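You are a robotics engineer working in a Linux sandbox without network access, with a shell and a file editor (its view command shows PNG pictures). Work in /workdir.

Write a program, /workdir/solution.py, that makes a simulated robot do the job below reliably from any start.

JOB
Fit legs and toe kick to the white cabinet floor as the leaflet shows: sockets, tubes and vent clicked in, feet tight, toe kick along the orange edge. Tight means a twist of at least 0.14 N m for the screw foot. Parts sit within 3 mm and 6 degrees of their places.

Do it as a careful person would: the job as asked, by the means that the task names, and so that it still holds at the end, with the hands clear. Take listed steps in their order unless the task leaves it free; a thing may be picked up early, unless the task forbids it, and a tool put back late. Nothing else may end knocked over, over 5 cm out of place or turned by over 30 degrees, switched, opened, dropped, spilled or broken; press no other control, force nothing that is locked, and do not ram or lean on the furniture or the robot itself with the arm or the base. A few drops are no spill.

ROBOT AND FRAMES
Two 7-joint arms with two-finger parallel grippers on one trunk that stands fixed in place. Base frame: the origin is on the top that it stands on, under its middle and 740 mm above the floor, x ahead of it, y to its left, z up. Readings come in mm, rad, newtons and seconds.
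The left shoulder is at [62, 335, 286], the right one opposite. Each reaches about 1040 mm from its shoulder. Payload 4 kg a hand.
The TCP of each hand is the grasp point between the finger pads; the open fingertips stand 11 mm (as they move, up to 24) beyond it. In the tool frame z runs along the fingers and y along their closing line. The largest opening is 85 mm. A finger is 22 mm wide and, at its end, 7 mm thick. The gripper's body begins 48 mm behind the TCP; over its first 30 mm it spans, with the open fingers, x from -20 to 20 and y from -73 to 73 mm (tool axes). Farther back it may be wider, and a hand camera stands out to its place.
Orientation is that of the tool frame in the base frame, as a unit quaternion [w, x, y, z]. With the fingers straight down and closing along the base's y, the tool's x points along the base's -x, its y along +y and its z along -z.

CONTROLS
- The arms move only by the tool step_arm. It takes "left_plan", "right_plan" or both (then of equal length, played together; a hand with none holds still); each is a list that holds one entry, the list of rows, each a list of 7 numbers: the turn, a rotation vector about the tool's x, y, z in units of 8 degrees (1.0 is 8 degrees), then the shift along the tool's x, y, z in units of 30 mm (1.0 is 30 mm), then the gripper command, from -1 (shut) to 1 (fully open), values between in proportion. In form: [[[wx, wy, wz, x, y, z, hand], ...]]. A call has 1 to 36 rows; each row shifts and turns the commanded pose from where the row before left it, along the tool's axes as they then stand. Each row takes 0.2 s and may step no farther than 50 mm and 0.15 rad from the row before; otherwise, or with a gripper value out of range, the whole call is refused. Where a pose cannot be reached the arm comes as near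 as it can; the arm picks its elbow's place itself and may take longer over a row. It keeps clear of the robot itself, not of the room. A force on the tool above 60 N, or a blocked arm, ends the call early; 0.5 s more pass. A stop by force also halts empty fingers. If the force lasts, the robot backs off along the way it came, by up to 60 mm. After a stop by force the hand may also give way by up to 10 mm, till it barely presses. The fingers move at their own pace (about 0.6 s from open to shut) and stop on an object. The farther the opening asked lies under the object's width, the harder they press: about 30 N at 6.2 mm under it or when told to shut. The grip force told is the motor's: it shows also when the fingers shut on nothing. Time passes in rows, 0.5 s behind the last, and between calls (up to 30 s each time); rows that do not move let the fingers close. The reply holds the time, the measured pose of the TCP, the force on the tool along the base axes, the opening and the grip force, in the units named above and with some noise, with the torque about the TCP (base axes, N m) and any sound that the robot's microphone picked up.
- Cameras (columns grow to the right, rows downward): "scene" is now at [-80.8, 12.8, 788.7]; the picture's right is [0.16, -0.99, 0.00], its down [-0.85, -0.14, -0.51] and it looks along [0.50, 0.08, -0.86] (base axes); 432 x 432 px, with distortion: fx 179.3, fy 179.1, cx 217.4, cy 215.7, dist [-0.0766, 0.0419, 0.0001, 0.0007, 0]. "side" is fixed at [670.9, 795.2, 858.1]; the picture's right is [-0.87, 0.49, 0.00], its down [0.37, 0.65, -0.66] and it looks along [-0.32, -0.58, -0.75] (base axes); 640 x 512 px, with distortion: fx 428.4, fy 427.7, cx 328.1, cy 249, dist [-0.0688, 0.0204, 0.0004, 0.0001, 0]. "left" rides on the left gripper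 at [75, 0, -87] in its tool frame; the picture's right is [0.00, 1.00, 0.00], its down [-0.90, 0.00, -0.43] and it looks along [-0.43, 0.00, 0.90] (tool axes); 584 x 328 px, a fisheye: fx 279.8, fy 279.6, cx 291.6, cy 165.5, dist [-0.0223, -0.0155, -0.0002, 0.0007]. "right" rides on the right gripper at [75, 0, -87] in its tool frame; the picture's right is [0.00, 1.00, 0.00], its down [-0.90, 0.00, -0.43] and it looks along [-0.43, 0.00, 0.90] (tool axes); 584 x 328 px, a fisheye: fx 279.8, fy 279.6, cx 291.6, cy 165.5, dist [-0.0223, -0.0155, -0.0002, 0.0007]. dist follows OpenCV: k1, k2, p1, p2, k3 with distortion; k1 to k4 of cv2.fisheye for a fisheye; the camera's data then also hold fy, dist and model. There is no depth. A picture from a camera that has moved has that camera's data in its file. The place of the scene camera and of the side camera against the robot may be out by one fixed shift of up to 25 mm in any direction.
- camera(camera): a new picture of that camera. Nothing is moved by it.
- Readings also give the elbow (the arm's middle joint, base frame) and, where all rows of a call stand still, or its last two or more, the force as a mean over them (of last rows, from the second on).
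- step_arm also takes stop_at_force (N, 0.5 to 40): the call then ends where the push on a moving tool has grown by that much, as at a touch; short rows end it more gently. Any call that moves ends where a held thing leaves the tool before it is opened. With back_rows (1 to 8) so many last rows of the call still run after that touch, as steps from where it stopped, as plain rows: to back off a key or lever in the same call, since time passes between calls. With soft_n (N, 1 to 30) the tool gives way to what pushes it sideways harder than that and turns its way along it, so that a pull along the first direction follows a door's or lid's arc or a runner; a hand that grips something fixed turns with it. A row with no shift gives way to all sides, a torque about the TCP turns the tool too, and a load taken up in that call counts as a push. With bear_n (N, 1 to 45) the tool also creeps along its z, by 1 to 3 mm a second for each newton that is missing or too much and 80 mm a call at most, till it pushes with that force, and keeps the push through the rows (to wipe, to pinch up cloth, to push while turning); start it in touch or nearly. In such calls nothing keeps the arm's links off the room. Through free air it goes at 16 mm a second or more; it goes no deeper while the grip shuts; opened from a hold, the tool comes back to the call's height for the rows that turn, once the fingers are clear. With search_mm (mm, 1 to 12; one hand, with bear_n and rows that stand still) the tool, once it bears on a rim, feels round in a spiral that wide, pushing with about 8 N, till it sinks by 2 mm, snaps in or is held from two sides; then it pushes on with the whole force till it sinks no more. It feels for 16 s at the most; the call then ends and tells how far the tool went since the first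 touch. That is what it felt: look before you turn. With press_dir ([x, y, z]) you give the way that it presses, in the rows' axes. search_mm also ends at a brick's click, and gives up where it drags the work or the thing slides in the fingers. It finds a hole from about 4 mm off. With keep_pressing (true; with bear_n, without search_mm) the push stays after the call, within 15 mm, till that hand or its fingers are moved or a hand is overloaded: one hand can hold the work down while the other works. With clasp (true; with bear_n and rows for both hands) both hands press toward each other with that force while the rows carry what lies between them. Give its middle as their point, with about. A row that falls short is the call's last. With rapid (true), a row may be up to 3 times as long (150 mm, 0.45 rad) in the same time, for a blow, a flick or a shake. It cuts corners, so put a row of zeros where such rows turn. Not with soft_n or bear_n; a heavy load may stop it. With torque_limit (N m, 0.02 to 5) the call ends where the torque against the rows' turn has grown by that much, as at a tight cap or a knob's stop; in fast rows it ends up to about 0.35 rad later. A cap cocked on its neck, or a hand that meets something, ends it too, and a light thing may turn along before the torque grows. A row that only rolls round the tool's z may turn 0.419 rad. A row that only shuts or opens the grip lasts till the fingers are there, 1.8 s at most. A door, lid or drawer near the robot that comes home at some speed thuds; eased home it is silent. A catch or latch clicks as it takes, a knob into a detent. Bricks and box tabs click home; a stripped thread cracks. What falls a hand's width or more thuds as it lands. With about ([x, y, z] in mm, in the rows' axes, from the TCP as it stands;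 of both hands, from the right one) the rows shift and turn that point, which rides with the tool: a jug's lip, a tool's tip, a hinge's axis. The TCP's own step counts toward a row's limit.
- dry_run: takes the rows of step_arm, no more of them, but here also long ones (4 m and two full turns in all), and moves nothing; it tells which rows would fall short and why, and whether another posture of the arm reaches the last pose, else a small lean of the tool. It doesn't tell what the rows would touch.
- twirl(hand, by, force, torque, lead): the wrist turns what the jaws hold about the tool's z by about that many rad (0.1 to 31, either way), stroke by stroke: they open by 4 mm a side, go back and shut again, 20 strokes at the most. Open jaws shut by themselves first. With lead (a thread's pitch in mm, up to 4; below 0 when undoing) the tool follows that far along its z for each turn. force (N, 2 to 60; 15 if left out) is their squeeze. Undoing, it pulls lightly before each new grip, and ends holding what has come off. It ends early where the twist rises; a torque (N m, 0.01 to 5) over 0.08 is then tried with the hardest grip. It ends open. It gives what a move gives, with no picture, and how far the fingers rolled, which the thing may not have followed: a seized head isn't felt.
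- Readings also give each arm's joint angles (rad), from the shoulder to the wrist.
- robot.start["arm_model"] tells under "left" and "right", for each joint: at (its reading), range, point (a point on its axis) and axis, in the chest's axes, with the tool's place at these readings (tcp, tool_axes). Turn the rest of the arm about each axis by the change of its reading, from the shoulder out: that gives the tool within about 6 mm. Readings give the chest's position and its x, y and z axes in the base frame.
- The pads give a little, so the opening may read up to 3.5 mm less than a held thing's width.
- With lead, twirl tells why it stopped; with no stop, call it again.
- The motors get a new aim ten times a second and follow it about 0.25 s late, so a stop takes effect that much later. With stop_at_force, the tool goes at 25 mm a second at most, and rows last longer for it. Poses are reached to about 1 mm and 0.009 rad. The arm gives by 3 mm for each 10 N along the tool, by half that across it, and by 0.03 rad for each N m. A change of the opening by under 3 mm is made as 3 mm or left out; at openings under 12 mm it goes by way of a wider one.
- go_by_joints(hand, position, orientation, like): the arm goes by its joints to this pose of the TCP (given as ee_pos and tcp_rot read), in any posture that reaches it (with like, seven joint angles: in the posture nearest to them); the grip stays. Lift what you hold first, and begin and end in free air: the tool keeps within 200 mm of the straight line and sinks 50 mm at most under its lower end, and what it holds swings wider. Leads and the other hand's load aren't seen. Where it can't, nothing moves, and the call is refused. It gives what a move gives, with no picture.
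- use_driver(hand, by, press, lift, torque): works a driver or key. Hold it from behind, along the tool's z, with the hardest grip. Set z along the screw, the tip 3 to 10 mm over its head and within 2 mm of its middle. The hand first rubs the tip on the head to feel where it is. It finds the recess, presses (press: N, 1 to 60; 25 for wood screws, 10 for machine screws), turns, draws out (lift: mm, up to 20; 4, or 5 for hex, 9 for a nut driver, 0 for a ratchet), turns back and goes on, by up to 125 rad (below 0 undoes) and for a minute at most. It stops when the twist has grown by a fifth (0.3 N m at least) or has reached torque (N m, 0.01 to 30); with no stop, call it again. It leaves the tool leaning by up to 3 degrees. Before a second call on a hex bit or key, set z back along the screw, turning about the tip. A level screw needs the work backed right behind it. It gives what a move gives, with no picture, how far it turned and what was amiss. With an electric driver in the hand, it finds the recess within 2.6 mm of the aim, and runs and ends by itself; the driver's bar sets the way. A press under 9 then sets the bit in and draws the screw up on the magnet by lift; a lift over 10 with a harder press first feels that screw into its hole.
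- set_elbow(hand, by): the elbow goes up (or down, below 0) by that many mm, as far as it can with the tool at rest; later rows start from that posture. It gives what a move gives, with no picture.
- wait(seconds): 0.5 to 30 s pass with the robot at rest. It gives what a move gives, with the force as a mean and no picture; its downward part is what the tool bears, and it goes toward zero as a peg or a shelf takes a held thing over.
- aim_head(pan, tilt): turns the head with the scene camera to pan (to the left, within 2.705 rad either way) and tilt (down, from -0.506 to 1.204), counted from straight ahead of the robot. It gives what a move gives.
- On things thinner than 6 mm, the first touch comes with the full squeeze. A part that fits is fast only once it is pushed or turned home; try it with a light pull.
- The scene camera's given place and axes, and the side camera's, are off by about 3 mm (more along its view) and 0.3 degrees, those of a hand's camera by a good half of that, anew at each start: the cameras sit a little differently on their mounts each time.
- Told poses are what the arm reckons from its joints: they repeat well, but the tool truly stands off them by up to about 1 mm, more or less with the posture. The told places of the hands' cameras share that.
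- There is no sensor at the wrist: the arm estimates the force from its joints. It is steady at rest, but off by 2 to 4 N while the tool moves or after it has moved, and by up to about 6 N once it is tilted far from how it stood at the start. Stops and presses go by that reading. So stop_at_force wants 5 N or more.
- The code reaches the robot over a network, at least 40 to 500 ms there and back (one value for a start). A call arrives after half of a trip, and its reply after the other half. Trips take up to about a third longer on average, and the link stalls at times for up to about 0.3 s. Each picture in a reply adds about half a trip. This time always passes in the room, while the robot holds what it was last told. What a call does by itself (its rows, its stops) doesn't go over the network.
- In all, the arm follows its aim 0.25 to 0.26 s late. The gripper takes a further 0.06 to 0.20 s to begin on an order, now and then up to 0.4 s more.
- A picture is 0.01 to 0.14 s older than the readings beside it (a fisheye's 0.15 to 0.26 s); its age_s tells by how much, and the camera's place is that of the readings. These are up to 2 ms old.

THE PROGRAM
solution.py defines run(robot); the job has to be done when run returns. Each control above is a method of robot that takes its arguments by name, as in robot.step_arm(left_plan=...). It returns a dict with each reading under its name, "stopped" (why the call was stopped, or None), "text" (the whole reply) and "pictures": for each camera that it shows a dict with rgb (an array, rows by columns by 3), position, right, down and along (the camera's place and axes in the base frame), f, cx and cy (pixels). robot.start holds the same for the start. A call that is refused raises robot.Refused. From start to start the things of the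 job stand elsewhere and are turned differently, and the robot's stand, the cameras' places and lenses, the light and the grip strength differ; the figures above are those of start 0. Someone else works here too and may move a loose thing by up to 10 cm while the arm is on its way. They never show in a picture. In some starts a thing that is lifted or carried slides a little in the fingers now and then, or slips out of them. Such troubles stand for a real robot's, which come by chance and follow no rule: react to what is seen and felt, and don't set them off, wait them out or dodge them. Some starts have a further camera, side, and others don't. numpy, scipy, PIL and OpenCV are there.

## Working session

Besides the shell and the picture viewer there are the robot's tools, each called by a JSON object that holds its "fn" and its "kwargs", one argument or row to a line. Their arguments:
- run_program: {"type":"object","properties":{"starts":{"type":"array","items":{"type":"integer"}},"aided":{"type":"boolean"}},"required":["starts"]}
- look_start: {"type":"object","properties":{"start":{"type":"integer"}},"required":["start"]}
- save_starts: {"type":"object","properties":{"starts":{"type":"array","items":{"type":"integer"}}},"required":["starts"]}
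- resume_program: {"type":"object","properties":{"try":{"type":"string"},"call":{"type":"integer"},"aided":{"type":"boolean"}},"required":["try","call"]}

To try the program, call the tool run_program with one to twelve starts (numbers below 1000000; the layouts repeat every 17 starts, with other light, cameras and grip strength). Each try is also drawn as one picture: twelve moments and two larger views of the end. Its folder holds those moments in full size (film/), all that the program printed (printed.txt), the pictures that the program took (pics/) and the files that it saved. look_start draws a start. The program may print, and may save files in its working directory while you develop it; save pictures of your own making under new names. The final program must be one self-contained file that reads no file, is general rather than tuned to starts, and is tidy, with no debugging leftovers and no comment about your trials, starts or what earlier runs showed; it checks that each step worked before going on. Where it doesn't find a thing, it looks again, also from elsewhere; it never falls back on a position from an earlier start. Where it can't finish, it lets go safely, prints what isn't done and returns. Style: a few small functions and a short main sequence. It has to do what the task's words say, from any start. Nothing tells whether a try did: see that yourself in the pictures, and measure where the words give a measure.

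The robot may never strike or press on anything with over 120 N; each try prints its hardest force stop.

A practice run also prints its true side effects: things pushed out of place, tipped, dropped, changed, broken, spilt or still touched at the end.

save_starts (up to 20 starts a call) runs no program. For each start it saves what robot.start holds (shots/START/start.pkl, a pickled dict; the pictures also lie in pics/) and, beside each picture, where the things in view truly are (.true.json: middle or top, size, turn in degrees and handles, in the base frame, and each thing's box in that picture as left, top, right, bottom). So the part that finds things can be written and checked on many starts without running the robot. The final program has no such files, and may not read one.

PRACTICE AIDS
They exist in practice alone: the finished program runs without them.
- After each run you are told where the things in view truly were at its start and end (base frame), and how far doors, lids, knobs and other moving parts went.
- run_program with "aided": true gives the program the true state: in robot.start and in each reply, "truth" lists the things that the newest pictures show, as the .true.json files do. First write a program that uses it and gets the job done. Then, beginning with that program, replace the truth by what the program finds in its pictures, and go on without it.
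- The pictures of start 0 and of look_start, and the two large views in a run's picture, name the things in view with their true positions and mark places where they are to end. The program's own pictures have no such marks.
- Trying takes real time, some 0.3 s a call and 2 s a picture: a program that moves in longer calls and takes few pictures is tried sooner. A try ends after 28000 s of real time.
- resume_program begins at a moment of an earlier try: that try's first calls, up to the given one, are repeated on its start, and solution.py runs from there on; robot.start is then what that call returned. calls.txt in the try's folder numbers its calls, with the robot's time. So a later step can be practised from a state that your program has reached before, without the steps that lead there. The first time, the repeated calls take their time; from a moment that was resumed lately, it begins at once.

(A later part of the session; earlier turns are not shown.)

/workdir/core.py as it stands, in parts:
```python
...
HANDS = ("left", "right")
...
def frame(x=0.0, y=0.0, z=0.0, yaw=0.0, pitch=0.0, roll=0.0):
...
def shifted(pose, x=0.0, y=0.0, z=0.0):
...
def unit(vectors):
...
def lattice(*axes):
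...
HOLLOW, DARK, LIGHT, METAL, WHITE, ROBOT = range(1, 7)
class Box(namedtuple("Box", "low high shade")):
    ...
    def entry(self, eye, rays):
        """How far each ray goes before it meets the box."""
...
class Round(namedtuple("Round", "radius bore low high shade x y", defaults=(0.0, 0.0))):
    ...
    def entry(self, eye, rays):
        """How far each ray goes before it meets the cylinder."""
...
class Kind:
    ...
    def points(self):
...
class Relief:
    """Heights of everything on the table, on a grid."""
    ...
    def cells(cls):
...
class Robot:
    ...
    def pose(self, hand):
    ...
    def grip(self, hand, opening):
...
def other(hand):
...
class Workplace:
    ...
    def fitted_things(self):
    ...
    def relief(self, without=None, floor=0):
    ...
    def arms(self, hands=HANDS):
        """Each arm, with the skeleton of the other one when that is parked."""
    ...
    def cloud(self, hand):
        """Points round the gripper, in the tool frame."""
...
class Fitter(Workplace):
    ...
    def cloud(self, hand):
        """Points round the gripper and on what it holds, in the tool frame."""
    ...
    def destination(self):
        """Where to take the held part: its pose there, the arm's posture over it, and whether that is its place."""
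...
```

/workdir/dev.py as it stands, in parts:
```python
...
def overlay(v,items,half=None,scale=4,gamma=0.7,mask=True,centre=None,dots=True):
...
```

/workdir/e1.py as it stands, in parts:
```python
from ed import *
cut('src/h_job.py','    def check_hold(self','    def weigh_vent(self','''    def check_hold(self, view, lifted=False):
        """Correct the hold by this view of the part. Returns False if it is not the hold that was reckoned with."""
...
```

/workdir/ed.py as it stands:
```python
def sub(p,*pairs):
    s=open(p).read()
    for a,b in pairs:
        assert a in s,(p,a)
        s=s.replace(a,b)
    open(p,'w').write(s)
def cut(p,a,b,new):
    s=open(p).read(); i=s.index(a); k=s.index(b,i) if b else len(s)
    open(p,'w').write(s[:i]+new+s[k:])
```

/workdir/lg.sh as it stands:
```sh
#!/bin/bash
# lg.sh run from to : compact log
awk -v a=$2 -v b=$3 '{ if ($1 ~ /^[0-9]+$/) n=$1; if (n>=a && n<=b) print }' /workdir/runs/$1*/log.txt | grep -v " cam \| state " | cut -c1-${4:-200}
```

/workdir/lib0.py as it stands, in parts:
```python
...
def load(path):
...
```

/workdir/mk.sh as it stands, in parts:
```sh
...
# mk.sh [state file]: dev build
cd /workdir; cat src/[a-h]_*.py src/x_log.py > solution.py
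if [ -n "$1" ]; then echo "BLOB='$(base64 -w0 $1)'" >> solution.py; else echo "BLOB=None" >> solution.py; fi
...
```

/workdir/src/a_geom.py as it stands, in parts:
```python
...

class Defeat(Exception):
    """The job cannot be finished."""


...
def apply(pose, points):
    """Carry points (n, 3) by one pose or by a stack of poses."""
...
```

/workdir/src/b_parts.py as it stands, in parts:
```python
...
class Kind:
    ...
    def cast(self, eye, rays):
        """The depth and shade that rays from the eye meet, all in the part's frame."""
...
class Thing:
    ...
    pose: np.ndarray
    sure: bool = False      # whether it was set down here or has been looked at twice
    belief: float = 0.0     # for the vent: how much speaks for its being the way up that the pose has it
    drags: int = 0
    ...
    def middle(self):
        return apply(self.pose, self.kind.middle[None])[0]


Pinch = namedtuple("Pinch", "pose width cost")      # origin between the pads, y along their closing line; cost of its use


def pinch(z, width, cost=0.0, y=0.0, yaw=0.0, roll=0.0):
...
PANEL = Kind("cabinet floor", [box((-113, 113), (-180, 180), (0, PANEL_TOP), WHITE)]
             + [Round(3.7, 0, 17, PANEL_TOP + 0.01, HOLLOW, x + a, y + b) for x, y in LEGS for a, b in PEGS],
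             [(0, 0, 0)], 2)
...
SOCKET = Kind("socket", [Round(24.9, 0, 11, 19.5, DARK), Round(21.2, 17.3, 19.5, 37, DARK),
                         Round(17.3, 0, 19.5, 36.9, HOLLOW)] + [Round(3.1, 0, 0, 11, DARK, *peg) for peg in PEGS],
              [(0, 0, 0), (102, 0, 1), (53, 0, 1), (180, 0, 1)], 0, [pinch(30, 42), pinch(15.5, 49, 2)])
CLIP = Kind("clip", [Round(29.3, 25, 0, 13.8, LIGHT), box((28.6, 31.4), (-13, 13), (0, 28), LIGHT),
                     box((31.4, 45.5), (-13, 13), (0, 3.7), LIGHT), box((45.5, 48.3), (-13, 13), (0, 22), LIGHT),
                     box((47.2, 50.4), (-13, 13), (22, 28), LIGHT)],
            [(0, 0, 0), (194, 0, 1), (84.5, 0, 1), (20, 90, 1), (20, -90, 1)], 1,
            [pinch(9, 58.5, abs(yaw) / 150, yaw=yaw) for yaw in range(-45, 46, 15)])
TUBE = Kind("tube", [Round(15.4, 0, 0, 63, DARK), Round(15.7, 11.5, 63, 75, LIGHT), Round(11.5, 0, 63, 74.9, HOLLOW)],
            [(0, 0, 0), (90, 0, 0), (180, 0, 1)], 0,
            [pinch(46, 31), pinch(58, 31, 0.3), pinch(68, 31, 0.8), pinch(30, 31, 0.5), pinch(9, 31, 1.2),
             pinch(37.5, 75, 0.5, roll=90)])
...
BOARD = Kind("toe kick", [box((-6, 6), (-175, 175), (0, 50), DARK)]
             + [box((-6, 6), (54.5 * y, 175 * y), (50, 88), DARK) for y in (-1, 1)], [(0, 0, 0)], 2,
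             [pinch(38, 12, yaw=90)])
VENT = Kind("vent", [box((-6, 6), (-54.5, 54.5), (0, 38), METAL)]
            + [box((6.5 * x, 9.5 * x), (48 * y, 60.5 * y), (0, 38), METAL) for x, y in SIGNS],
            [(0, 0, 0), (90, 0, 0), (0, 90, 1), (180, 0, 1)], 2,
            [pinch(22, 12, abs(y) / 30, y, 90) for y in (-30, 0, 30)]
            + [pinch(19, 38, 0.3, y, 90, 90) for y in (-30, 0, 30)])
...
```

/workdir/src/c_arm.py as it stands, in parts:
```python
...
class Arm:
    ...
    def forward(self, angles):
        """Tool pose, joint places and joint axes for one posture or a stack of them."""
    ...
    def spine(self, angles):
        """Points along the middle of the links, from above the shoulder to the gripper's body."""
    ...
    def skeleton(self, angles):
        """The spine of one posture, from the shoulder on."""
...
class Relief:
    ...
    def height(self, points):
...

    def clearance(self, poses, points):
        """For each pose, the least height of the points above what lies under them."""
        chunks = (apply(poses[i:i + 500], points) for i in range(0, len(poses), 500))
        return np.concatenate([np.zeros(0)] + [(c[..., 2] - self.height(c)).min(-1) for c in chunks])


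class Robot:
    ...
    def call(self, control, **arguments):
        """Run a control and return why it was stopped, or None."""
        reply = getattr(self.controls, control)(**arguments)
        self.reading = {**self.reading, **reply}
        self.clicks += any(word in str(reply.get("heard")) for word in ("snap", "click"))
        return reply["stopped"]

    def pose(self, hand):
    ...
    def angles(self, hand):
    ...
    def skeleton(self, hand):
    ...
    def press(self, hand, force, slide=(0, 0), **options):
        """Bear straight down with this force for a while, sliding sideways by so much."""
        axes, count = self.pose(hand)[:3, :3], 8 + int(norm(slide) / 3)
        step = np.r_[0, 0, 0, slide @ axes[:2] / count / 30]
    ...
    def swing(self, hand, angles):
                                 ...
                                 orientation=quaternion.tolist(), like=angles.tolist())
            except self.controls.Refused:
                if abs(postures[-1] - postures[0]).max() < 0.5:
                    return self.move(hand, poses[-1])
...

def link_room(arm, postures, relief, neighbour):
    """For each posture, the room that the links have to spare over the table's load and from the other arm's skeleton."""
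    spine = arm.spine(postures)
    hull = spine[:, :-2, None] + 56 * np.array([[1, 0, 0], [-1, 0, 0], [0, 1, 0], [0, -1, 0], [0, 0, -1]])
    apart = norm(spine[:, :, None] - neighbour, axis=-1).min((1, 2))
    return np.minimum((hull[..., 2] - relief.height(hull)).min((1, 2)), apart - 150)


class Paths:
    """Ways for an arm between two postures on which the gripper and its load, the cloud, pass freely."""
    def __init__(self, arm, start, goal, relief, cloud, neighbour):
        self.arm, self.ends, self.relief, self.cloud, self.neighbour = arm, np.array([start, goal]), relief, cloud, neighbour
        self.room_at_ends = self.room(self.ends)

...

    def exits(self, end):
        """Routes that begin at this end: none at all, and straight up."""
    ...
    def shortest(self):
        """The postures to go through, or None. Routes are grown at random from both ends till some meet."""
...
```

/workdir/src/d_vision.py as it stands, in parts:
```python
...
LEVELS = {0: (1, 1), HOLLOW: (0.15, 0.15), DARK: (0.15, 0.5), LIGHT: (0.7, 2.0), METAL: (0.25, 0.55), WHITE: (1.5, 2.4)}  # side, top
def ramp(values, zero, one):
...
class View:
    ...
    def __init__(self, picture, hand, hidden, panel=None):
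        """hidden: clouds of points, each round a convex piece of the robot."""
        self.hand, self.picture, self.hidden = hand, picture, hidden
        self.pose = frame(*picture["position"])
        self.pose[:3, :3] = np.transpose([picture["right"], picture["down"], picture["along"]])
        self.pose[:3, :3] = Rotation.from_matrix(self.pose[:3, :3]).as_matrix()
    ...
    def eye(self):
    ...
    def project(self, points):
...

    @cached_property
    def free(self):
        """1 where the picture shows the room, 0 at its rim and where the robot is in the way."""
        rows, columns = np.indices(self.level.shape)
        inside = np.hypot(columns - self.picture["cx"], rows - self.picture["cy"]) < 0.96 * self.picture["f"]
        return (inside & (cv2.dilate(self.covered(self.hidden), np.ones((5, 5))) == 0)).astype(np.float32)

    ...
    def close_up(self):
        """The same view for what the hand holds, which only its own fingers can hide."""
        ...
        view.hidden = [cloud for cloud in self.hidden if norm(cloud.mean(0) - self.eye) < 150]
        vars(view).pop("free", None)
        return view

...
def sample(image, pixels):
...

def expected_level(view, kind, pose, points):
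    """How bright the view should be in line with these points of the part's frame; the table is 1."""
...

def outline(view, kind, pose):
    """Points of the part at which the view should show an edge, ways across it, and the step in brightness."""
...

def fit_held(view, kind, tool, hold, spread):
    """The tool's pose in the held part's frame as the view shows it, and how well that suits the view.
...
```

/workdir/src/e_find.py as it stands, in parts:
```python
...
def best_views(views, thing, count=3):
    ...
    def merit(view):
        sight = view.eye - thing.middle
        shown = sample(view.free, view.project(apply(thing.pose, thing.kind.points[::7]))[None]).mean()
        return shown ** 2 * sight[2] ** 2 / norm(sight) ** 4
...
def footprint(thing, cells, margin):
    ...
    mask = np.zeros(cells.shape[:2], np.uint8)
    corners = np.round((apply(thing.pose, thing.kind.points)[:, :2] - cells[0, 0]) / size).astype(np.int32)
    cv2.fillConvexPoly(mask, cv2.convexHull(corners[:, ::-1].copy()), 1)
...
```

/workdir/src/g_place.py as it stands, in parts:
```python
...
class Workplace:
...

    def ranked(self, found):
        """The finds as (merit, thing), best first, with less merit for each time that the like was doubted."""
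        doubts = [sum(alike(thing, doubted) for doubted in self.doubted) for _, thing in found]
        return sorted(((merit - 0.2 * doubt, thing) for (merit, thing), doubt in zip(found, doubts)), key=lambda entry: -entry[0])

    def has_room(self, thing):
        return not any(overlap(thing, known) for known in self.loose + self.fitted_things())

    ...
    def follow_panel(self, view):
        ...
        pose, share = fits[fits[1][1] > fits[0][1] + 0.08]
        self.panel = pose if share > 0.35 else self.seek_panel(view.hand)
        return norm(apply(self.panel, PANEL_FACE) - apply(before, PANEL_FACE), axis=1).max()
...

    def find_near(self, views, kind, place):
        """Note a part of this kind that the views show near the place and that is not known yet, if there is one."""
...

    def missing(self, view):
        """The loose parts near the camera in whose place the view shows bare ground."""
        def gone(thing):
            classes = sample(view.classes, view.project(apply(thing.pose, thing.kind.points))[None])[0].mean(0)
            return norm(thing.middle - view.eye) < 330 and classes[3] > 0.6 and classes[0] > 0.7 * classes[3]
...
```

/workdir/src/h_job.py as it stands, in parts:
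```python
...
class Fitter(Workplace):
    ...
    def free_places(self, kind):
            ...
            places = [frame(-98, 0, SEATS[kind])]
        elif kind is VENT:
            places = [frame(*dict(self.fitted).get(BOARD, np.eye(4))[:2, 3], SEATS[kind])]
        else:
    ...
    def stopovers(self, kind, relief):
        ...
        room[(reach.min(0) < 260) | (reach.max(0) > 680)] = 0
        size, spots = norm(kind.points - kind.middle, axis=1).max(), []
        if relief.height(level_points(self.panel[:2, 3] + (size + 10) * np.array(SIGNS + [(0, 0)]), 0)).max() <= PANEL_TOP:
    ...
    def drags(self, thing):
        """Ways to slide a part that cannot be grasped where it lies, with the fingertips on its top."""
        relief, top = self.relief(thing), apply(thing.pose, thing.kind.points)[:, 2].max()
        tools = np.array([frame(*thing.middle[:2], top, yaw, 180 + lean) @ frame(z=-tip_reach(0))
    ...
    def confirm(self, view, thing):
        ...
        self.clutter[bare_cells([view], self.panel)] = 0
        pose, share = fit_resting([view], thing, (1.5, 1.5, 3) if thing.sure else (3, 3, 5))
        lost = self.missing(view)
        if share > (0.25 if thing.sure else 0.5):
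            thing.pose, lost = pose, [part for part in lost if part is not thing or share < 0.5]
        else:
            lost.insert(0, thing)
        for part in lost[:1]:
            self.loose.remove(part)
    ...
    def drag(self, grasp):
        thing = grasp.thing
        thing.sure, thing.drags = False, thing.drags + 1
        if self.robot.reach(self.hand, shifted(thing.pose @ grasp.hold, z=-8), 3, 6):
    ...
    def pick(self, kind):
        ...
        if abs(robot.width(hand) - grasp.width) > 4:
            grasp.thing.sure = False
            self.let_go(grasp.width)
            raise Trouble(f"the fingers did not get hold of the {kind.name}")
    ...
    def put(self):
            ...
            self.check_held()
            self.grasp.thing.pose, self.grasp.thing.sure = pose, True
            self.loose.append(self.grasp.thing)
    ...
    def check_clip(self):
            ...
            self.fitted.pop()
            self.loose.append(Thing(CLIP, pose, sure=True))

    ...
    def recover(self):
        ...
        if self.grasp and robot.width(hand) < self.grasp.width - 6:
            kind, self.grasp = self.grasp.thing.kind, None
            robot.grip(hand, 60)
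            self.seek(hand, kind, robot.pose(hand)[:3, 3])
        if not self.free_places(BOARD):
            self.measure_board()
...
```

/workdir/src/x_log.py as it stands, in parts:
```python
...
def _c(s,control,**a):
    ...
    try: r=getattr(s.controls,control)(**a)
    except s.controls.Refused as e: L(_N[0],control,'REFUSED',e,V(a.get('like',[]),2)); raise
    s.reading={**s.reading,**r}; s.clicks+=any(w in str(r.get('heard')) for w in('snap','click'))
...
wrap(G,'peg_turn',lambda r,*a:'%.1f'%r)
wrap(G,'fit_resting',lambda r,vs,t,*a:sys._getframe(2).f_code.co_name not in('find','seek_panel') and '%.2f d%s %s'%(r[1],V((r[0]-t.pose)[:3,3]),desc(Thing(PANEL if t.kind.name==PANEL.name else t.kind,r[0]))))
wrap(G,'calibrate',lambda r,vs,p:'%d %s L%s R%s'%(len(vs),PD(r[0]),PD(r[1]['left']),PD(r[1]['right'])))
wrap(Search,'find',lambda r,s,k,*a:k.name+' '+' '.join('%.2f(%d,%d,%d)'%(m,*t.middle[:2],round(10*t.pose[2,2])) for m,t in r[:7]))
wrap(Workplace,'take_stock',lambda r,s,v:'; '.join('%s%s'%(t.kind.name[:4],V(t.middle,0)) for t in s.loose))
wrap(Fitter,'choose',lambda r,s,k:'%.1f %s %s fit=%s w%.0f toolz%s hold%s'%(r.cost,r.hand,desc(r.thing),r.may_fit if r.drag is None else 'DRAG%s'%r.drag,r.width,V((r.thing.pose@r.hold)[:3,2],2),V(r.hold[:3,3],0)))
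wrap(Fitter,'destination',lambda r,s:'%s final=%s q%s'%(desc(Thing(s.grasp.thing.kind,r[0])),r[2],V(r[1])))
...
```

```bash
cd /workdir; cp -r src /tmp/src_023; cat > /tmp/e.py <<'EOF'
from ed import *
sub('src/a_geom.py',('''class Defeat(Exception):''','''class Refusal(Trouble):
    """The robot would not take a call."""


class Defeat(Exception):'''))
sub('src/c_arm.py',
('''    def clearance(self, poses, points):
        """For each pose, the least height of the points above what lies under them."""
        chunks = (apply(poses[i:i + 500], points) for i in range(0, len(poses), 500))
        return np.concatenate([np.zeros(0)] + [(c[..., 2] - self.height(c)).min(-1) for c in chunks])
''','''    def room_under(self, points):
        return points[..., 2] - self.height(points)

    def clearance(self, poses, points):
        """For each pose, the least height of the points above what lies under them."""
        chunks = (apply(poses[i:i + 500], points) for i in range(0, len(poses), 500))
        return np.concatenate([np.zeros(0)] + [self.room_under(chunk).min(-1) for chunk in chunks])
'''),
('''        reply = getattr(self.controls, control)(**arguments)
''','''        try:
            reply = getattr(self.controls, control)(**arguments)
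        except self.controls.Refused as refusal:
            raise Refusal(f"{control} was refused: {refusal}") from refusal
'''),
("            except self.controls.Refused:\n                if abs","            except Refusal:\n                if abs"),
("8 + int(norm(slide) / 3)","min(8 + int(norm(slide) / 3), 36)"),
('''def link_room(arm, postures, relief, neighbour):
    """For each posture, the room that the links have to spare over the table's load and from the other arm's skeleton."""
''','''def link_rooms(arm, postures, relief, neighbour):
    """For each posture, the room that each bit of the links has to spare over the relief and from the other arm."""
'''),
('''    apart = norm(spine[:, :, None] - neighbour, axis=-1).min((1, 2))
    return np.minimum((hull[..., 2] - relief.height(hull)).min((1, 2)), apart - 150)
''','''    return np.hstack([*relief.room_under(hull).T.swapaxes(1, 2), norm(spine[:, :, None] - neighbour, axis=-1).min(2) - 150])


def link_room(arm, postures, relief, neighbour):
    return link_rooms(arm, postures, relief, neighbour).min(1)
'''))
cut('src/c_arm.py','        self.room_at_ends = self.room(self.ends)','    def exits(','''        self.least = [np.minimum(room, room.min(1, keepdims=True).clip(-20)) - 1 for room in self.rooms(self.ends)]

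    def rooms(self, postures):
        """The room to spare at each point of the cloud, and at each bit of the links."""
        return (self.relief.room_under(apply(self.arm.forward(postures)[0], self.cloud)) - 20,
                link_rooms(self.arm, postures, self.relief, self.neighbour))

    def free(self, a, b):
        """Whether the straight way is free; near an end that lacks room itself, as much may be lacking."""
        postures = np.linspace(a, b, int(abs(b - a).max() / 0.02) + 2)
        away = abs(postures[:, None] - self.ends).max(-1, keepdims=True)
        return all((room >= (least + away * np.maximum(gain, -1.5 * least)).min(1).clip(None, 0)).all()
                   for room, least, gain in zip(self.rooms(postures), self.least, (100, 40)))

''')
sub('src/x_log.py',("V(a.get('like',[]),2)); raise","V(a.get('like',[]),2)); raise Refusal(str(e))"))
EOF
python3 /tmp/e.py; cat t_rrt.py; ./lg.sh 023_start47 450 462
```

```text
from t_see import *
import time
v,j=held_view('021_start13',219); r=j.robot; j2=v.after; j.grasp=j2.grasp; j.loose=j2.loose; j.hand='right'
p,q,f=j.destination(); print(q)
room=j.relief(floor=45), j.cloud('right'), r.skeleton('left'); A=r.arms['right']; print(A.limits.T)
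for a,b in ((r.angles('right'),q),(r.angles('right'),j.parks['right']),(j.parks['right'],r.angles('right'))):
    t=time.time(); P=Paths(A,a,b,*room).shortest(); print(P and np.c_[P,A.forward(np.array(P))[0][:,:3,3]],time.time()-t)
450 1098 go_b r (123.3,23.0,146.1) F(1,0,-0) w84.6  
451 1099 go_b r (123.5,23.2,96.2) F(0,0,0) w84.6  
  . fit_resting 0.71 d(-1.3,-0.1,-0.0) tube(119.3,22.6,15.7) yaw-71.5 up0.00 T(-0.7,-0.4,0.7) y-71.0 t90 
454 1104 step r (122.1,23.1,26.1) F(1,1,1) w84.6 stop=12 
455 1105 step r (122.2,23.0,26.2) F(1,1,1) w74.9  
456 1108 step r (121.8,22.8,95.8) F(-0,0,-2) w74.9  
  . fit_held 0.66 d(-0.0,0.2,-0.1)(-0.0,-0.0,0.0) tube(119.1,22.1,85.2) yaw-70.3 up0.00 T(-0.9,0.1,0.2) y47.0 t90 
  . fit_held 0.85 d(1.2,0.8,-2.3)(0.0,0.7,-0.0) tube(118.1,22.4,87.7) yaw-159.6 up0.00 T(-1.9,0.4,2.7) y47.0 t90 
  . destination tube(584.0,-84.0,15.7) yaw-0.0 up0.00 final=False q(0.4,0.8,-0.0,1.3,0.0,1.0,2.7) [5s]
459 1117 go_b r (459.9,1.0,107.0) F(-8,-9,10) w75.3 dq(0.1,-0.0,-0.1,0.1,-0.2,0.1,-0.0)  stopp:stopped (right): the arm was blocked (hand on something outside) heard:pop, pop stops:1
  !! TROUBLE the arm stopped on its way: stopped (right hand): the arm was blocked (hand on something outside); the commanded pose is now the measured one
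  . gap PRINT Trying again: the arm stopped on its way: stopped (right hand): the arm was blocked (hand on something outside); the commanded pose is now the measured one.
460 1120 step r (461.0,5.4,162.7) F(0,1,-2) w75.3  stops:1
  . destination tube(190.0,-110.0,15.7) yaw-90.0 up0.00 final=False q(1.1,0.4,-0.0,2.2,0.2,0.8,0.3) [5s]
461 1133 go_b r (190.4,-107.1,145.5) F(1,1,0) w75.3  stops:1
462 1135 go_b r (190.0,-107.4,95.9) F(0,0,1) w75.3  stops:1
```

```bash
cd /workdir; cat > /tmp/e.py <<'EOF'
from ed import *
sub('src/c_arm.py',('''    return np.hstack([*relief.room_under(hull).T.swapaxes(1, 2), norm(spine[:, :, None] - neighbour, axis=-1).min(2) - 150])
''','''    apart = norm(spine[:, :, None] - neighbour, axis=-1).min(2)
    return np.hstack([relief.room_under(hull).reshape(len(postures), -1), apart - 150])
'''))
EOF
python3 /tmp/e.py; cat > t_rrt.py <<'EOF'
from t_see import *
import time
for run,n in (('023_start47',458),('021_start13',219)):
    v,j=held_view(run,n); r=j.robot; j2=v.after; j.grasp=j2.grasp; j.loose=j2.loose; j.hand='right'
    p,q,f=j.destination(); print(q)
    room=j.relief(floor=45), j.cloud('right'), r.skeleton('left'); A=r.arms['right']
    for a,b in ((r.angles('right'),q),(r.angles('right'),j.parks['right']),(j.parks['right'],r.angles('right'))):
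        t=time.time(); PP=Paths(A,a,b,*room); P=PP.shortest(); print(P and np.c_[P,A.forward(np.array(P))[0][:,:3,3]],time.time()-t,[l.min(1) for l in PP.least])
        if P: print('  min true clearance',[round(float(j.relief().clearance(A.forward(np.linspace(x,y,80)[8:-8])[0],room[1]).min())) for x,y in zip([a]+P,P)])
EOF
python3 t_rrt.py
```

```text
[ 0.44  0.83 -0.    1.29  0.    1.02  2.7 ]
[[  0.44   0.68   0.     0.92  -0.     1.55   2.71 584.04 -84.16 296.47]
 [  0.44   0.83  -0.     1.29   0.     1.02   2.7  584.04 -84.16  96.47]] 0.03415083885192871 [array([-729.73,    4.  ]), array([106.69, 180.17])]
  min true clearance [29, 89]
[[  -1.16   -0.02    0.01    1.78    0.      1.39   -1.98  180.15 -603.72  340.  ]] 0.016407012939453125 [array([-729.73,  247.53]), array([106.69,  77.29])]
  min true clearance [48]
[[  1.27   0.54   0.07   1.97  -0.32   0.83   2.5  121.66  22.12  95.74]] 0.015249013900756836 [array([ 247.53, -729.73]), array([ 77.29, 106.69])]
  min true clearance [48]
[ 0.72  1.13 -0.    1.   -0.81  1.71  2.35]
[[   1.71    0.24   -0.9     2.14    0.23    1.38    0.14  -33.69 -213.35  222.68]
 [   1.66   -0.11   -0.51    2.28    0.75    1.51    0.1   175.37 -135.17  337.85]
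 [   1.61   -0.18   -0.21    2.43    0.65    1.94   -0.23  240.02 -351.39  400.28]
 [   1.62    0.44    0.3     2.34    0.85    0.84    1.13  294.27 -150.52  148.7 ]
 [   1.02    0.79   -0.22    1.39   -0.42    1.75    1.68   71.65   47.34  230.35]
 [   0.72    1.13   -0.      1.     -0.81    1.71    2.35  287.01  168.    141.04]] 8.934462547302246 [array([-2.39, 22.  ]), array([155.57,  78.38])]
  min true clearance [73, 194, 29, 36, 42, 67]
[[   1.78    0.12   -0.09    2.4     0.44    1.19   -0.05  148.06 -211.34  201.35]
 [  -1.15   -0.02    0.01    1.78    0.      1.39   -1.98  180.49 -603.77  340.  ]] 2.9254984855651855 [array([ -2.39, 223.55]), array([155.57,  77.3 ])]
  min true clearance [75, 151]
[[   1.19    0.31   -0.25    2.43    0.95    1.36    0.08  315.87 -254.19  252.19]
 [   1.67    0.26   -0.29    2.43    0.95    1.23    0.31  226.89 -120.33  228.63]
 [   2.31    0.29   -0.02    2.43    0.76    1.1     0.29  112.04 -110.37  190.85]
 [   2.42    0.46   -0.14    2.37    0.63    0.81    0.27  -17.78 -133.2    97.42]] 10.633676052093506 [array([223.55,  -2.39]), array([ 77.3 , 155.57])]
  min true clearance [169, 167, 104, 68]
```

```bash
cd /workdir; cat > /tmp/e.py <<'EOF'
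from ed import *
sub('src/b_parts.py',('''    @cached_property
    def rests(self):''','''    @cached_property
    def radius(self):
        return norm(self.points - self.middle, axis=1).max()

    @cached_property
    def rests(self):'''))
sub('src/h_job.py',("size, spots = norm(kind.points - kind.middle, axis=1).max(), []","size, spots = kind.radius, []"))
sub('src/d_vision.py',("        self.hand, self.picture, self.hidden = hand, picture, hidden\n",
"        self.hand, self.picture, self.hidden = hand, picture, hidden\n        self.scene = []     # known things that may hide the one looked for, or stand behind it\n"),
('''        vars(view).pop("free", None)
        return view''','''        for name in ("free", "classes"):
            vars(view).pop(name, None)
        return view'''))
cut('src/d_vision.py','def expected_level(','def outline(','''def cast(things, eye, rays):
    """The depth and shade that rays from the eye meet among these things."""
    depths, shades = np.full(rays.shape[:-1], np.inf), np.zeros(rays.shape[:-1], int)
    for thing in things:
        sight = thing.middle - eye
        near = sight @ sight - (rays @ sight) ** 2 < (thing.kind.radius + 1) ** 2
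        if near.any():
            depth, shade = thing.kind.cast(apply(inv(thing.pose), eye[None])[0], rays[near] @ thing.pose[:3, :3])
            depths[near], shades[near] = np.minimum(depth, depths[near]), np.where(depth < depths[near], shade, shades[near])
    return depths, shades


def expected_level(view, kind, pose, points):
    """How bright the view should be in line with these points of the part's frame; the table is 1."""
    spots = apply(pose, points + np.array([[0, 0, 0], [0.013, 0.007, 0], [0, 0.005, 0.011], [-0.004, 0.012, -0.006]])[:, None])
    rays = unit(spots - view.eye)
    depths, shades = cast([Thing(kind, pose), *view.scene], view.eye, rays)
    hits = rays * np.minimum(depths, 1e4)[..., None]
    normals = np.linalg.svd((hits - hits.mean(0)).swapaxes(0, 1))[2][:, 2]
    upward = ramp(-np.sign((normals * rays[0]).sum(1)) * normals[:, 2], 0.1, 0.9)
    side, top = np.transpose([LEVELS[shade] for shade in shades[0]])
    on_panel = (kind.name != PANEL.name) * sample(view.on_panel, view.project(spots[:1]))[0]
    top = np.minimum(top, 2.4 - 1.1 * on_panel)     # before the cabinet floor even a light part looks dim
    return np.where(shades[0], side + upward * (top - side), 1 + 1.3 * on_panel)


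def spots_on(view, thing):
    """For spots of the view that the thing would cover: its shade, the shade behind it, and the classes seen there."""
    across = np.linalg.svd((thing.middle - view.eye)[None])[2][1:]
    points = thing.middle + thing.kind.radius * lattice(*2 * [np.linspace(-1.1, 1.1, 70)]) @ across
    (near, shades), (far, behind) = (cast(things, view.eye, unit(points - view.eye)) for things in ([thing], view.scene))
    return shades[near < far], behind[near < far], sample(view.classes, view.project(points))[near < far]


''')
EOF
python3 /tmp/e.py; cat > t_held.py <<'EOF'
from t_sv import *
import multiprocessing as mp
def one(run):
    cv2.setNumThreads(1); L=open(f'runs/{run}/log.txt').read().split('\n'); out=[]
    for i,l in enumerate(L):
        if '. hover' in l:
            n=max(int(x.split()[0]) for x in L[i-14:i] if re.match(r'\d+ cam',x)); v,j=held_view(run,n); g=j.grasp
            if not g: continue
            v=v.close_up(); k=g.thing.kind; v.scene=j.loose+j.fitted_things()
            m=re.search(r'hover (?:toe )?\w+\(([^)]*)\).* T\(([^)]*)\) y(\S+) t(\d+)',l); tr=np.array(eval(m[1]))-eval(m[2]) if m else None
            res=[]
            for sp in (PLAY.get(k,(.2,.2,.2)),(3,5,6)):
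                h,sh=fit_held(v,k,v.tool,g.hold,(0.5,*sp,4 if k is CLIP else .01)); res.append((sh,h))
            E=[];B=[]
            for h in (g.hold,res[0][1],res[1][1]):
                P=v.tool@inv(h); E.append(np.r_[Thing(k,P).middle-(tr if m else Thing(k,v.tool@inv(g.hold)).middle),(np.degrees(np.arctan2(P[1,0],P[0,0]))-float(m[3])+90+45)%90-45 if m and k in(CLIP,BOARD) else 0])
                s,b,c=spots_on(v,Thing(k,P)); d=(s==DARK)|(s==HOLLOW); B.append([c[d][:,0].sum()/(c[d][:,3].sum()+1e-9),c[d][:,2].sum()/(c[d][:,3].sum()+1e-9),c[~d][:,0].sum()/(c[~d][:,3].sum()+1e-9)])
            out.append((run,n,k.name,res[0][0],res[1][0],np.array(E),m and int(m[4]),np.array(B)))
    return out
if __name__=='__main__':
    with mp.Pool(2) as P: R=sum(P.map(one,[f.split('/')[1] for f in sorted(glob.glob('runs/02[23]*/cams.pk'))]),[])
    pickle.dump(R,open('/tmp/held.pk','wb'))
    for k in set(r[2] for r in R):
        A=[r for r in R if r[2]==k]; d=np.array([r[4]-r[3] for r in A]); print(k,len(A),'share',np.percentile([r[3] for r in A],[0,10,50]),'gain',np.percentile(d,[50,90,100]),'rms',*[np.sqrt(np.mean([r[5][i]**2 for r in A],0)) for i in (0,1,2)])
        print('    bad px',*np.percentile([r[7][0] for r in A],[50,90,97,100],axis=0).T)
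    for run,n,k,a,b,E,t,B in R:
        if b>a+0.25 or abs(E[0]).max()>3 or B[0,0]>0.07 or (t or 0)>3: print(run[4:],n,k,'%.2f %.2f'%(a,b),*E[[0,2]].round(1),t,B[0],B[2])
EOF
time python3 t_held.py
```

```text
tube 72 share [0.19 0.38 0.62] gain [0.04 0.31 0.67] rms [0.77 2.02 0.93 0.  ] [0.84 1.99 0.9  0.  ] [1.36 1.93 4.52 0.  ]
    bad px [0.01 0.03 0.04 0.36] [0.04 0.15 0.18 0.25] [0.01 0.29 0.49 0.58]
socket 79 share [0.28 0.42 0.61] gain [-0.    0.11  0.25] rms [0.74 0.59 0.47 0.  ] [0.77 0.59 0.44 0.  ] [1.07 1.05 1.75 0.  ]
    bad px [0.01 0.02 0.02 0.03] [0.02 0.04 0.06 0.1 ] [0. 0. 0. 0.]
vent 12 share [0.36 0.41 0.61] gain [0.01 0.07 0.12] rms [0. 0. 0. 0.] [0.48 0.98 0.5  0.  ] [0.51 0.91 2.97 0.  ]
    bad px [0. 0. 0. 0.] [0. 0. 0. 0.] [0.17 0.31 0.4  0.44]
clip 38 share [0.26 0.29 0.44] gain [0.   0.06 0.1 ] rms [0.95 0.7  3.01 1.66] [0.75 0.9  2.97 1.84] [1.33 0.88 2.51 1.7 ]
    bad px [0. 0. 0. 0.] [0. 0. 0. 0.] [0.05 0.11 0.23 0.25]
toe kick 11 share [0.54 0.75 0.87] gain [0.   0.04 0.4 ] rms [0.96 1.7  4.15 0.28] [0.95 1.38 3.38 0.28] [1.02 1.09 1.3  0.28]
    bad px [0.02 0.06 0.09 0.1 ] [0.01 0.03 0.03 0.03] [0. 0. 0. 0.]
foot 64 share [0.51 0.8  0.89] gain [0.   0.03 0.36] rms [0.7  0.78 0.47 0.  ] [0.78 0.72 0.45 0.  ] [0.83 0.76 0.57 0.  ]
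    bad px [0.02 0.04 0.06 0.1 ] [0.04 0.1  0.14 0.17] [0.   0.05 0.26 0.45]
start17 269 tube 0.41 0.77 [0.4 1.  0.7 0. ] [-2.9 -2.2 11.7  0. ] 0 [0.02 0.   0.  ] [0.01 0.   0.09]
start23 386 tube 0.25 0.55 [-0.3 -2.4  3.1  0. ] [ 1.5 -1.3  0.4  0. ] 4 [0.   0.18 0.3 ] [0.   0.13 0.17]
start25 280 tube 0.51 0.81 [ 0.8 -0.   0.8  0. ] [ 2.7 -3.5 11.5  0. ] 0 [0.01 0.   0.  ] [0.01 0.   0.  ]
start27 317 tube 0.33 0.68 [-0.1  0.2 -0.1  0. ] [-1.9  0.7 10.8  0. ] 0 [0.01 0.   0.  ] [0.   0.   0.13]
start27 369 tube 0.37 0.70 [-1.6 -1.8  1.2  0. ] [ 0.5 -0.5  0.   0. ] 4 [0.   0.05 0.  ] [0.01 0.03 0.  ]
start27 519 foot 0.51 0.87 [ 0.8 -2.3  3.1  0. ] [ 0.2  0.3 -0.2  0. ] 1 [0.1  0.02 0.  ] [0.03 0.01 0.  ]
start28 432 toe kick 0.54 0.94 [ -0.7  -3.2 -12.6   0.2] [-1.6 -1.9 -2.5  0.2] 5 [0.   0.01 0.  ] [0.01 0.02 0.  ]
start29 239 tube 0.53 0.80 [-0.1  0.9 -0.   0. ] [ 1.4  3.9 11.2  0. ] 0 [0.01 0.   0.  ] [0.   0.01 0.  ]
start30 198 clip 0.29 0.37 [-0.7  1.4 -0.1 -9. ] [-0.4  2.5  1.3 -9.2] 1 [0.   0.   0.14] [0.   0.   0.11]
start31 238 tube 0.60 0.87 [-0.2 -0.5 -0.4  0. ] [-1.  -1.6  1.4  0. ] 0 [0.01 0.01 0.  ] [0. 0. 0.]
start32 312 tube 0.26 0.84 [-0.9 -0.6  1.   0. ] [-4.   0.9 11.5  0. ] 1 [0.   0.01 0.  ] [0. 0. 0.]
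start33 228 clip 0.26 0.35 [ 1.8  0.2 13.2 -0.7] [ 5.4  1.1  7.4 -0.4] 14 [0.   0.   0.14] [0.   0.   0.16]
start33 254 clip 0.28 0.27 [-0.8  0.3 12.8 -3.7] [ 1.1  0.5 12.2 -3.8] 15 [0.  0.  0.1] [0.   0.   0.17]
start33 300 tube 0.53 0.76 [-0.1 -1.5  0.8  0. ] [ 1.2  0.1 -0.1  0. ] 4 [0. 0. 0.] [0. 0. 0.]
start33 344 tube 0.35 0.79 [-0.5  0.1 -0.1  0. ] [-2.   3.4 11.1  0. ] 1 [0.01 0.01 0.  ] [0.   0.01 0.  ]
start40 353 tube 0.47 0.74 [ 0.2 -0.2 -0.8  0. ] [2.  4.8 2.1 0. ] 0 [0.04 0.   0.  ] [0.01 0.   0.  ]
start42 248 tube 0.46 0.77 [-0.7  0.3  1.   0. ] [ 2.3 -1.7 11.4  0. ] 0 [0.01 0.   0.  ] [0. 0. 0.]
start44 223 tube 0.21 0.88 [ 0.5 -0.  -2.1  0. ] [-3.6  1.5 10.9  0. ] 3 [0.03 0.   0.  ] [0.   0.   0.14]
start44 248 tube 0.66 0.91 [ 0.3 -0.6 -1.1  0. ] [-0.3 -1.3  0.3  0. ] 0 [0.04 0.   0.01] [0.01 0.   0.01]
start44 359 foot 0.80 0.78 [ 0.7  0.5 -0.   0. ] [-0.1 -1.1 -0.2  0. ] 0 [0.07 0.17 0.  ] [0.02 0.15 0.  ]
start45 271 tube 0.20 0.34 [ -3.5 -16.    0.1   0. ] [-0.7 -7.6 -1.   0. ] 24 [0.36 0.12 0.22] [0.45 0.14 0.06]
start45 347 tube 0.19 0.57 [1.6 2.1 2.1 0. ] [-0.1 -3.4 -0.6  0. ] 2 [0.15 0.17 0.45] [0.   0.18 0.36]
start48 379 toe kick 0.95 0.95 [ 0.1 -0.6  3.7 -0.1] [-0.3 -0.  -0.6 -0.1] 1 [0.1  0.03 0.  ] [0.01 0.03 0.  ]
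real	0m46.030s
user	1m28.023s
sys	0m2.600s
```

```bash
cd /workdir; cat > /tmp/e.py <<'EOF'
from ed import *
sub('src/b_parts.py',("    sure: bool = False      # whether it was set down here or has been looked at twice\n",
"    sure: int = 0           # 1 if it was set down here, 2 if it has been looked at from several sides\n"),
('''        return apply(self.pose, self.kind.middle[None])[0]
''','''        return apply(self.pose, self.kind.middle[None])[0]

    @property
    def points(self):
        return apply(self.pose, self.kind.points)
'''))
cut('src/d_vision.py','def spots_on(','def outline(','''def bare_share(view, thing):
    """The share of the thing's dark faces in whose place the view shows bare ground."""
    across = np.linalg.svd((thing.middle - view.eye)[None])[2][1:]
    points = thing.middle + thing.kind.radius * lattice(*2 * [np.linspace(-1.1, 1.1, 70)]) @ across
    shades = cast([thing], view.eye, unit(points - view.eye))[1]
    ground, _, _, seen = sample(view.classes, view.project(points))[np.isin(shades, (HOLLOW, DARK))].sum(0)
    return ground / (seen + 20)


''')
sub('src/d_vision.py',('''def fit_held(''','''def fit_leaning(views, thing):
    """The thing's pose shifted and tipped any way to suit the views, and how well it then suits them."""
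    middle, pose = frame(*thing.middle), thing.pose
    for spread in ((5, 5, 6, 8, 12, 12), (2, 2, 2, 4, 4, 4)):
        values, share, _ = fit(views, thing.kind, lambda _, values: middle @ frame(*values) @ inv(middle) @ pose, spread)
        pose = middle @ frame(*values) @ inv(middle) @ pose
    return pose, share


def likely_poses(views, guess):
    """How the part may lie, going by the guess, as (merit, thing): as it would rest, or leaning on something."""
    for spin in (0, 30, 60) if guess.kind is SOCKET and guess.pose[2, 2] < 0.9 else (0,):
        spun = Thing(guess.kind, guess.pose @ frame(yaw=spin))
        for (pose, share), doubt in ((fit_resting(views, spun), 0), (fit_leaning(views, spun), 0.08)):
            thing = Thing(guess.kind, pose, 2, guess.belief)
            yield share - doubt - np.mean([bare_share(view, thing) for view in views]), thing


def fit_held('''))
cut('src/g_place.py','    def find_near(','    def missing(','''    def known(self, without=None):
        return [thing for thing in self.loose + self.fitted_things() if thing is not without]

    def look_round(self, thing):
        """Close views of the thing from up to three sides, by the nearer hand."""
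        hand = min(HANDS, key=lambda hand: norm(self.robot.arms[hand].shoulder - thing.middle))
        self.park(other(hand))
        self.robot.grip(hand, 85)
        turns, leans, rises = lattice((0, -25, 25, -50, 50), (-10, 10, -30), (0, 40, 80)).reshape(-1, 3).T
        top, views = frame(*thing.middle[:2], thing.points[:, 2].max()), []
        self.loose.append(thing)
        for side in (0, 120, 240):
            tools = np.array([top @ frame(yaw=side + turn, pitch=180 + lean) @ frame(z=-85 - rise)
                              for turn, lean, rise in zip(turns, leans, rises)])
            with suppress(Trouble):
                views += filter(None, [self.look_from(hand, tools, abs(turns) / 25 + abs(leans + 10) / 20 + rises / 20)])
        self.loose.remove(thing)
        return views

    def find_near(self, views, kind, place, reach, count):
        """Parts of this kind that the views show within reach of the place and that are not known yet, best first."""
        search = Search(views, self.panel, place[:2] - reach - kind.radius - 15, place[:2] + reach + kind.radius + 15)
        barred = (Relief(self.leaflet, []).height(search.cells) > 0) | (norm(search.cells - place[:2], axis=-1) > reach)
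        return [thing for merit, thing in self.ranked(search.find(kind, count, barred, 0.1))
                if merit > 0.6 and self.has_room(thing)]

    def inspect(self, guesses):
        """Look closely at the place of the first guess and note the part that lies there; returns whether one does."""
        views, first = self.look_round(guesses[0]), guesses[0]
        if views:
            for view in views:
                view.scene = self.known()
            guesses = guesses + self.find_near(views, first.kind, first.middle, 45, 1)
            merit, thing = self.ranked([entry for guess in guesses for entry in likely_poses(views, guess)], 0.04)[0]
            if merit > 0.4 and not any(alike(thing, known) for known in self.known()):
                self.loose.append(thing)
                return True
        self.doubted.append(first)
        return False

    def seek(self, hand, kind, place):
        """Look for a part that has gone from the place: first round about it, then everywhere."""
        views = list(filter(None, [self.look_down(hand, *place[:2] + (0, side), 340) for side in (-60, 60)]))
        guesses = self.find_near(views, kind, place, 200, 6) if views else []
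        for _ in range(2):
            near = [guess for guess in guesses if norm(guess.middle - guesses[0].middle) < 40]
            guesses = [guess for guess in guesses if guess not in near]
            if near and self.inspect(near[:3]):
                return
        self.survey()

''')
sub('src/g_place.py',('''    def ranked(self, found):
        """The finds as (merit, thing), best first, with less merit for each time that the like was doubted."""
        doubts = [sum(alike(thing, doubted) for doubted in self.doubted) for _, thing in found]
        return sorted(((merit - 0.2 * doubt, thing) for (merit, thing), doubt in zip(found, doubts)), key=lambda entry: -entry[0])
''','''    def ranked(self, found, loss=0.15):
        """The finds as (merit, thing), best first, with a loss of merit for each time that the like was doubted."""
        found = [(merit - loss * sum(alike(thing, doubted) for doubted in self.doubted), thing) for merit, thing in found]
        return sorted(found, key=lambda entry: -entry[0])
'''),("for known in self.loose + self.fitted_things())","for known in self.known())"),
("view.project(apply(thing.pose, thing.kind.points))[None]","view.project(thing.points)[None]"),
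("self.panel = pose if share > 0.35 else","self.panel = pose if share > 0.28 else"))
sub('src/e_find.py',("view.project(apply(thing.pose, thing.kind.points[::7]))[None]","view.project(thing.points[::7])[None]"),
("(apply(thing.pose, thing.kind.points)[:, :2] - cells[0, 0])","(thing.points[:, :2] - cells[0, 0])"))
sub('src/h_job.py',("apply(thing.pose, thing.kind.points)[:, 2].max()","thing.points[:, 2].max()"),
('''        pose, share = fit_resting([view], thing, (1.5, 1.5, 3) if thing.sure else (3, 3, 5))
''','''        view.scene = self.known(thing)
        pose, share = fit_resting([view], thing, (1.5, 1.5, 3) if thing.sure else (3, 3, 5))
'''),
("(0.25 if thing.sure else 0.5):","(0.25 if thing.sure or thing.kind is BOARD else 0.5):"),
('''        else:
            lost.insert(0, thing)''','''        elif thing.sure < 2:
            lost.insert(0, thing)'''),
("thing.sure, thing.drags = False, thing.drags + 1","thing.sure, thing.drags = 0, thing.drags + 1"),
("            grasp.thing.sure = False\n","            grasp.thing.sure = 0\n"),
("self.grasp.thing.sure = pose, True","self.grasp.thing.sure = pose, 1"),
("sure=True","sure=1"),
('''        if kind is VENT:
            return self.weigh_vent(chamfer''','''        if kind in (SOCKET, TUBE) and grasp.may_fit and bare_share(view, Thing(kind, self.held_pose())) > 0.13:
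            self.grasp = self.grasp._replace(may_fit=False)
            return False
        if kind is VENT:
            return self.weigh_vent(chamfer'''),
('''            kind, self.grasp = self.grasp.thing.kind, None
            robot.grip(hand, 60)
            self.seek(hand, kind, robot.pose(hand)[:3, 3])
''','''            thing, place, self.grasp = self.grasp.thing, self.held_pose()[:3, 3], None
            seats = [self.panel @ seat for seat in self.free_places(thing.kind)]
            seated = [Thing(thing.kind, shifted(seat, z=share * DEPTHS[thing.kind]), belief=thing.belief)
                      for seat in seats if norm(seat[:2, 3] - place[:2]) < 25 for share in (1, 0.6, 0.2)]
            if not (seated and self.inspect(seated)):
                self.seek(hand, thing.kind, place)
'''))
sub('src/x_log.py',("not in('find','seek_panel')","not in('find','seek_panel','likely_poses')"),
("wrap(Search,'find',lambda r,s,k,*a:k.name+' '+' '.join('%.2f(%d,%d,%d)'%(m,*t.middle[:2],round(10*t.pose[2,2])) for m,t in r[:7]))",
"""wrap(Search,'find',lambda r,s,k,*a:k.name+' '+' '.join('%.2f(%d,%d,%d)'%(m,*t.middle[:2],round(10*t.pose[2,2])) for m,t in r[:7]))
wrap(Workplace,'ranked',lambda r,s,f,loss=None:loss and 'gap INSPECT '+' '.join('%.2f(%d,%d,%d,u%.2f)'%(m,*t.middle,t.pose[2,2]) for m,t in r[:5])+' '+desc(r[0][1]))
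wrap(G,'bare_share',lambda r,*a:sys._getframe(2).f_code.co_name=='check_hold' and r>0.1 and 'gap BARE %.2f'%r)"""))
EOF
python3 /tmp/e.py; cat > t_ins.py <<'EOF'
from t_sv import *
import time
def ins(run,ns,kind,place,guesses=()):
    vs=[]
    for n in ns: v,j=held_view(run,n); vs.append(v)
    j.loose=[t for t in j.loose if norm(t.middle[:2]-place[:2])>40]
    for v in vs: v.scene=j.known()
    t=time.time(); G=list(guesses)+j.find_near(vs,kind,np.array(place,float),45,1)
    R=j.ranked([e for g in G for e in likely_poses(vs,g)],0.04)
    print(len(G),' '.join('%.2f(%d,%d,%d,u%.2f)'%(m,*t.middle,t.pose[2,2]) for m,t in R[:8]),'%.0fs'%(time.time()-t))
    return [overlay(v,[(kind,R[0][1].pose)]) for v in vs]
if __name__=='__main__':
    a=ins('023_start45',[284,287],TUBE,[396,319,27])
    cams=sorted(pickle.load(open('runs/023_start47/cams.pk','rb'))); print([c for c in cams if 150<c<180])
    b=ins('023_start47',[c for c in cams if 155<c<177][:3],SOCKET,[194,378,20])
    cv2.imwrite('v/a.png',np.hstack([cv2.resize(x,(300,300)) for x in a+b]))
EOF
python3 t_ins.py
```

```text
2 0.70(396,319,25,u0.36) 0.26(397,327,15,u0.00) -0.02(394,334,33,u-1.00) -0.04(394,333,37,u-1.00) 1s
[151, 156, 159, 162, 170, 173, 176]
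4 0.36(194,377,17,u-1.00) 0.29(194,377,18,u-1.00) 0.27(195,377,18,u-1.00) 0.25(195,377,18,u-1.00) 0.23(194,377,17,u-0.99) 0.19(194,377,18,u1.00) 0.19(194,377,24,u0.60) 0.19(194,377,24,u0.60) 4s
```

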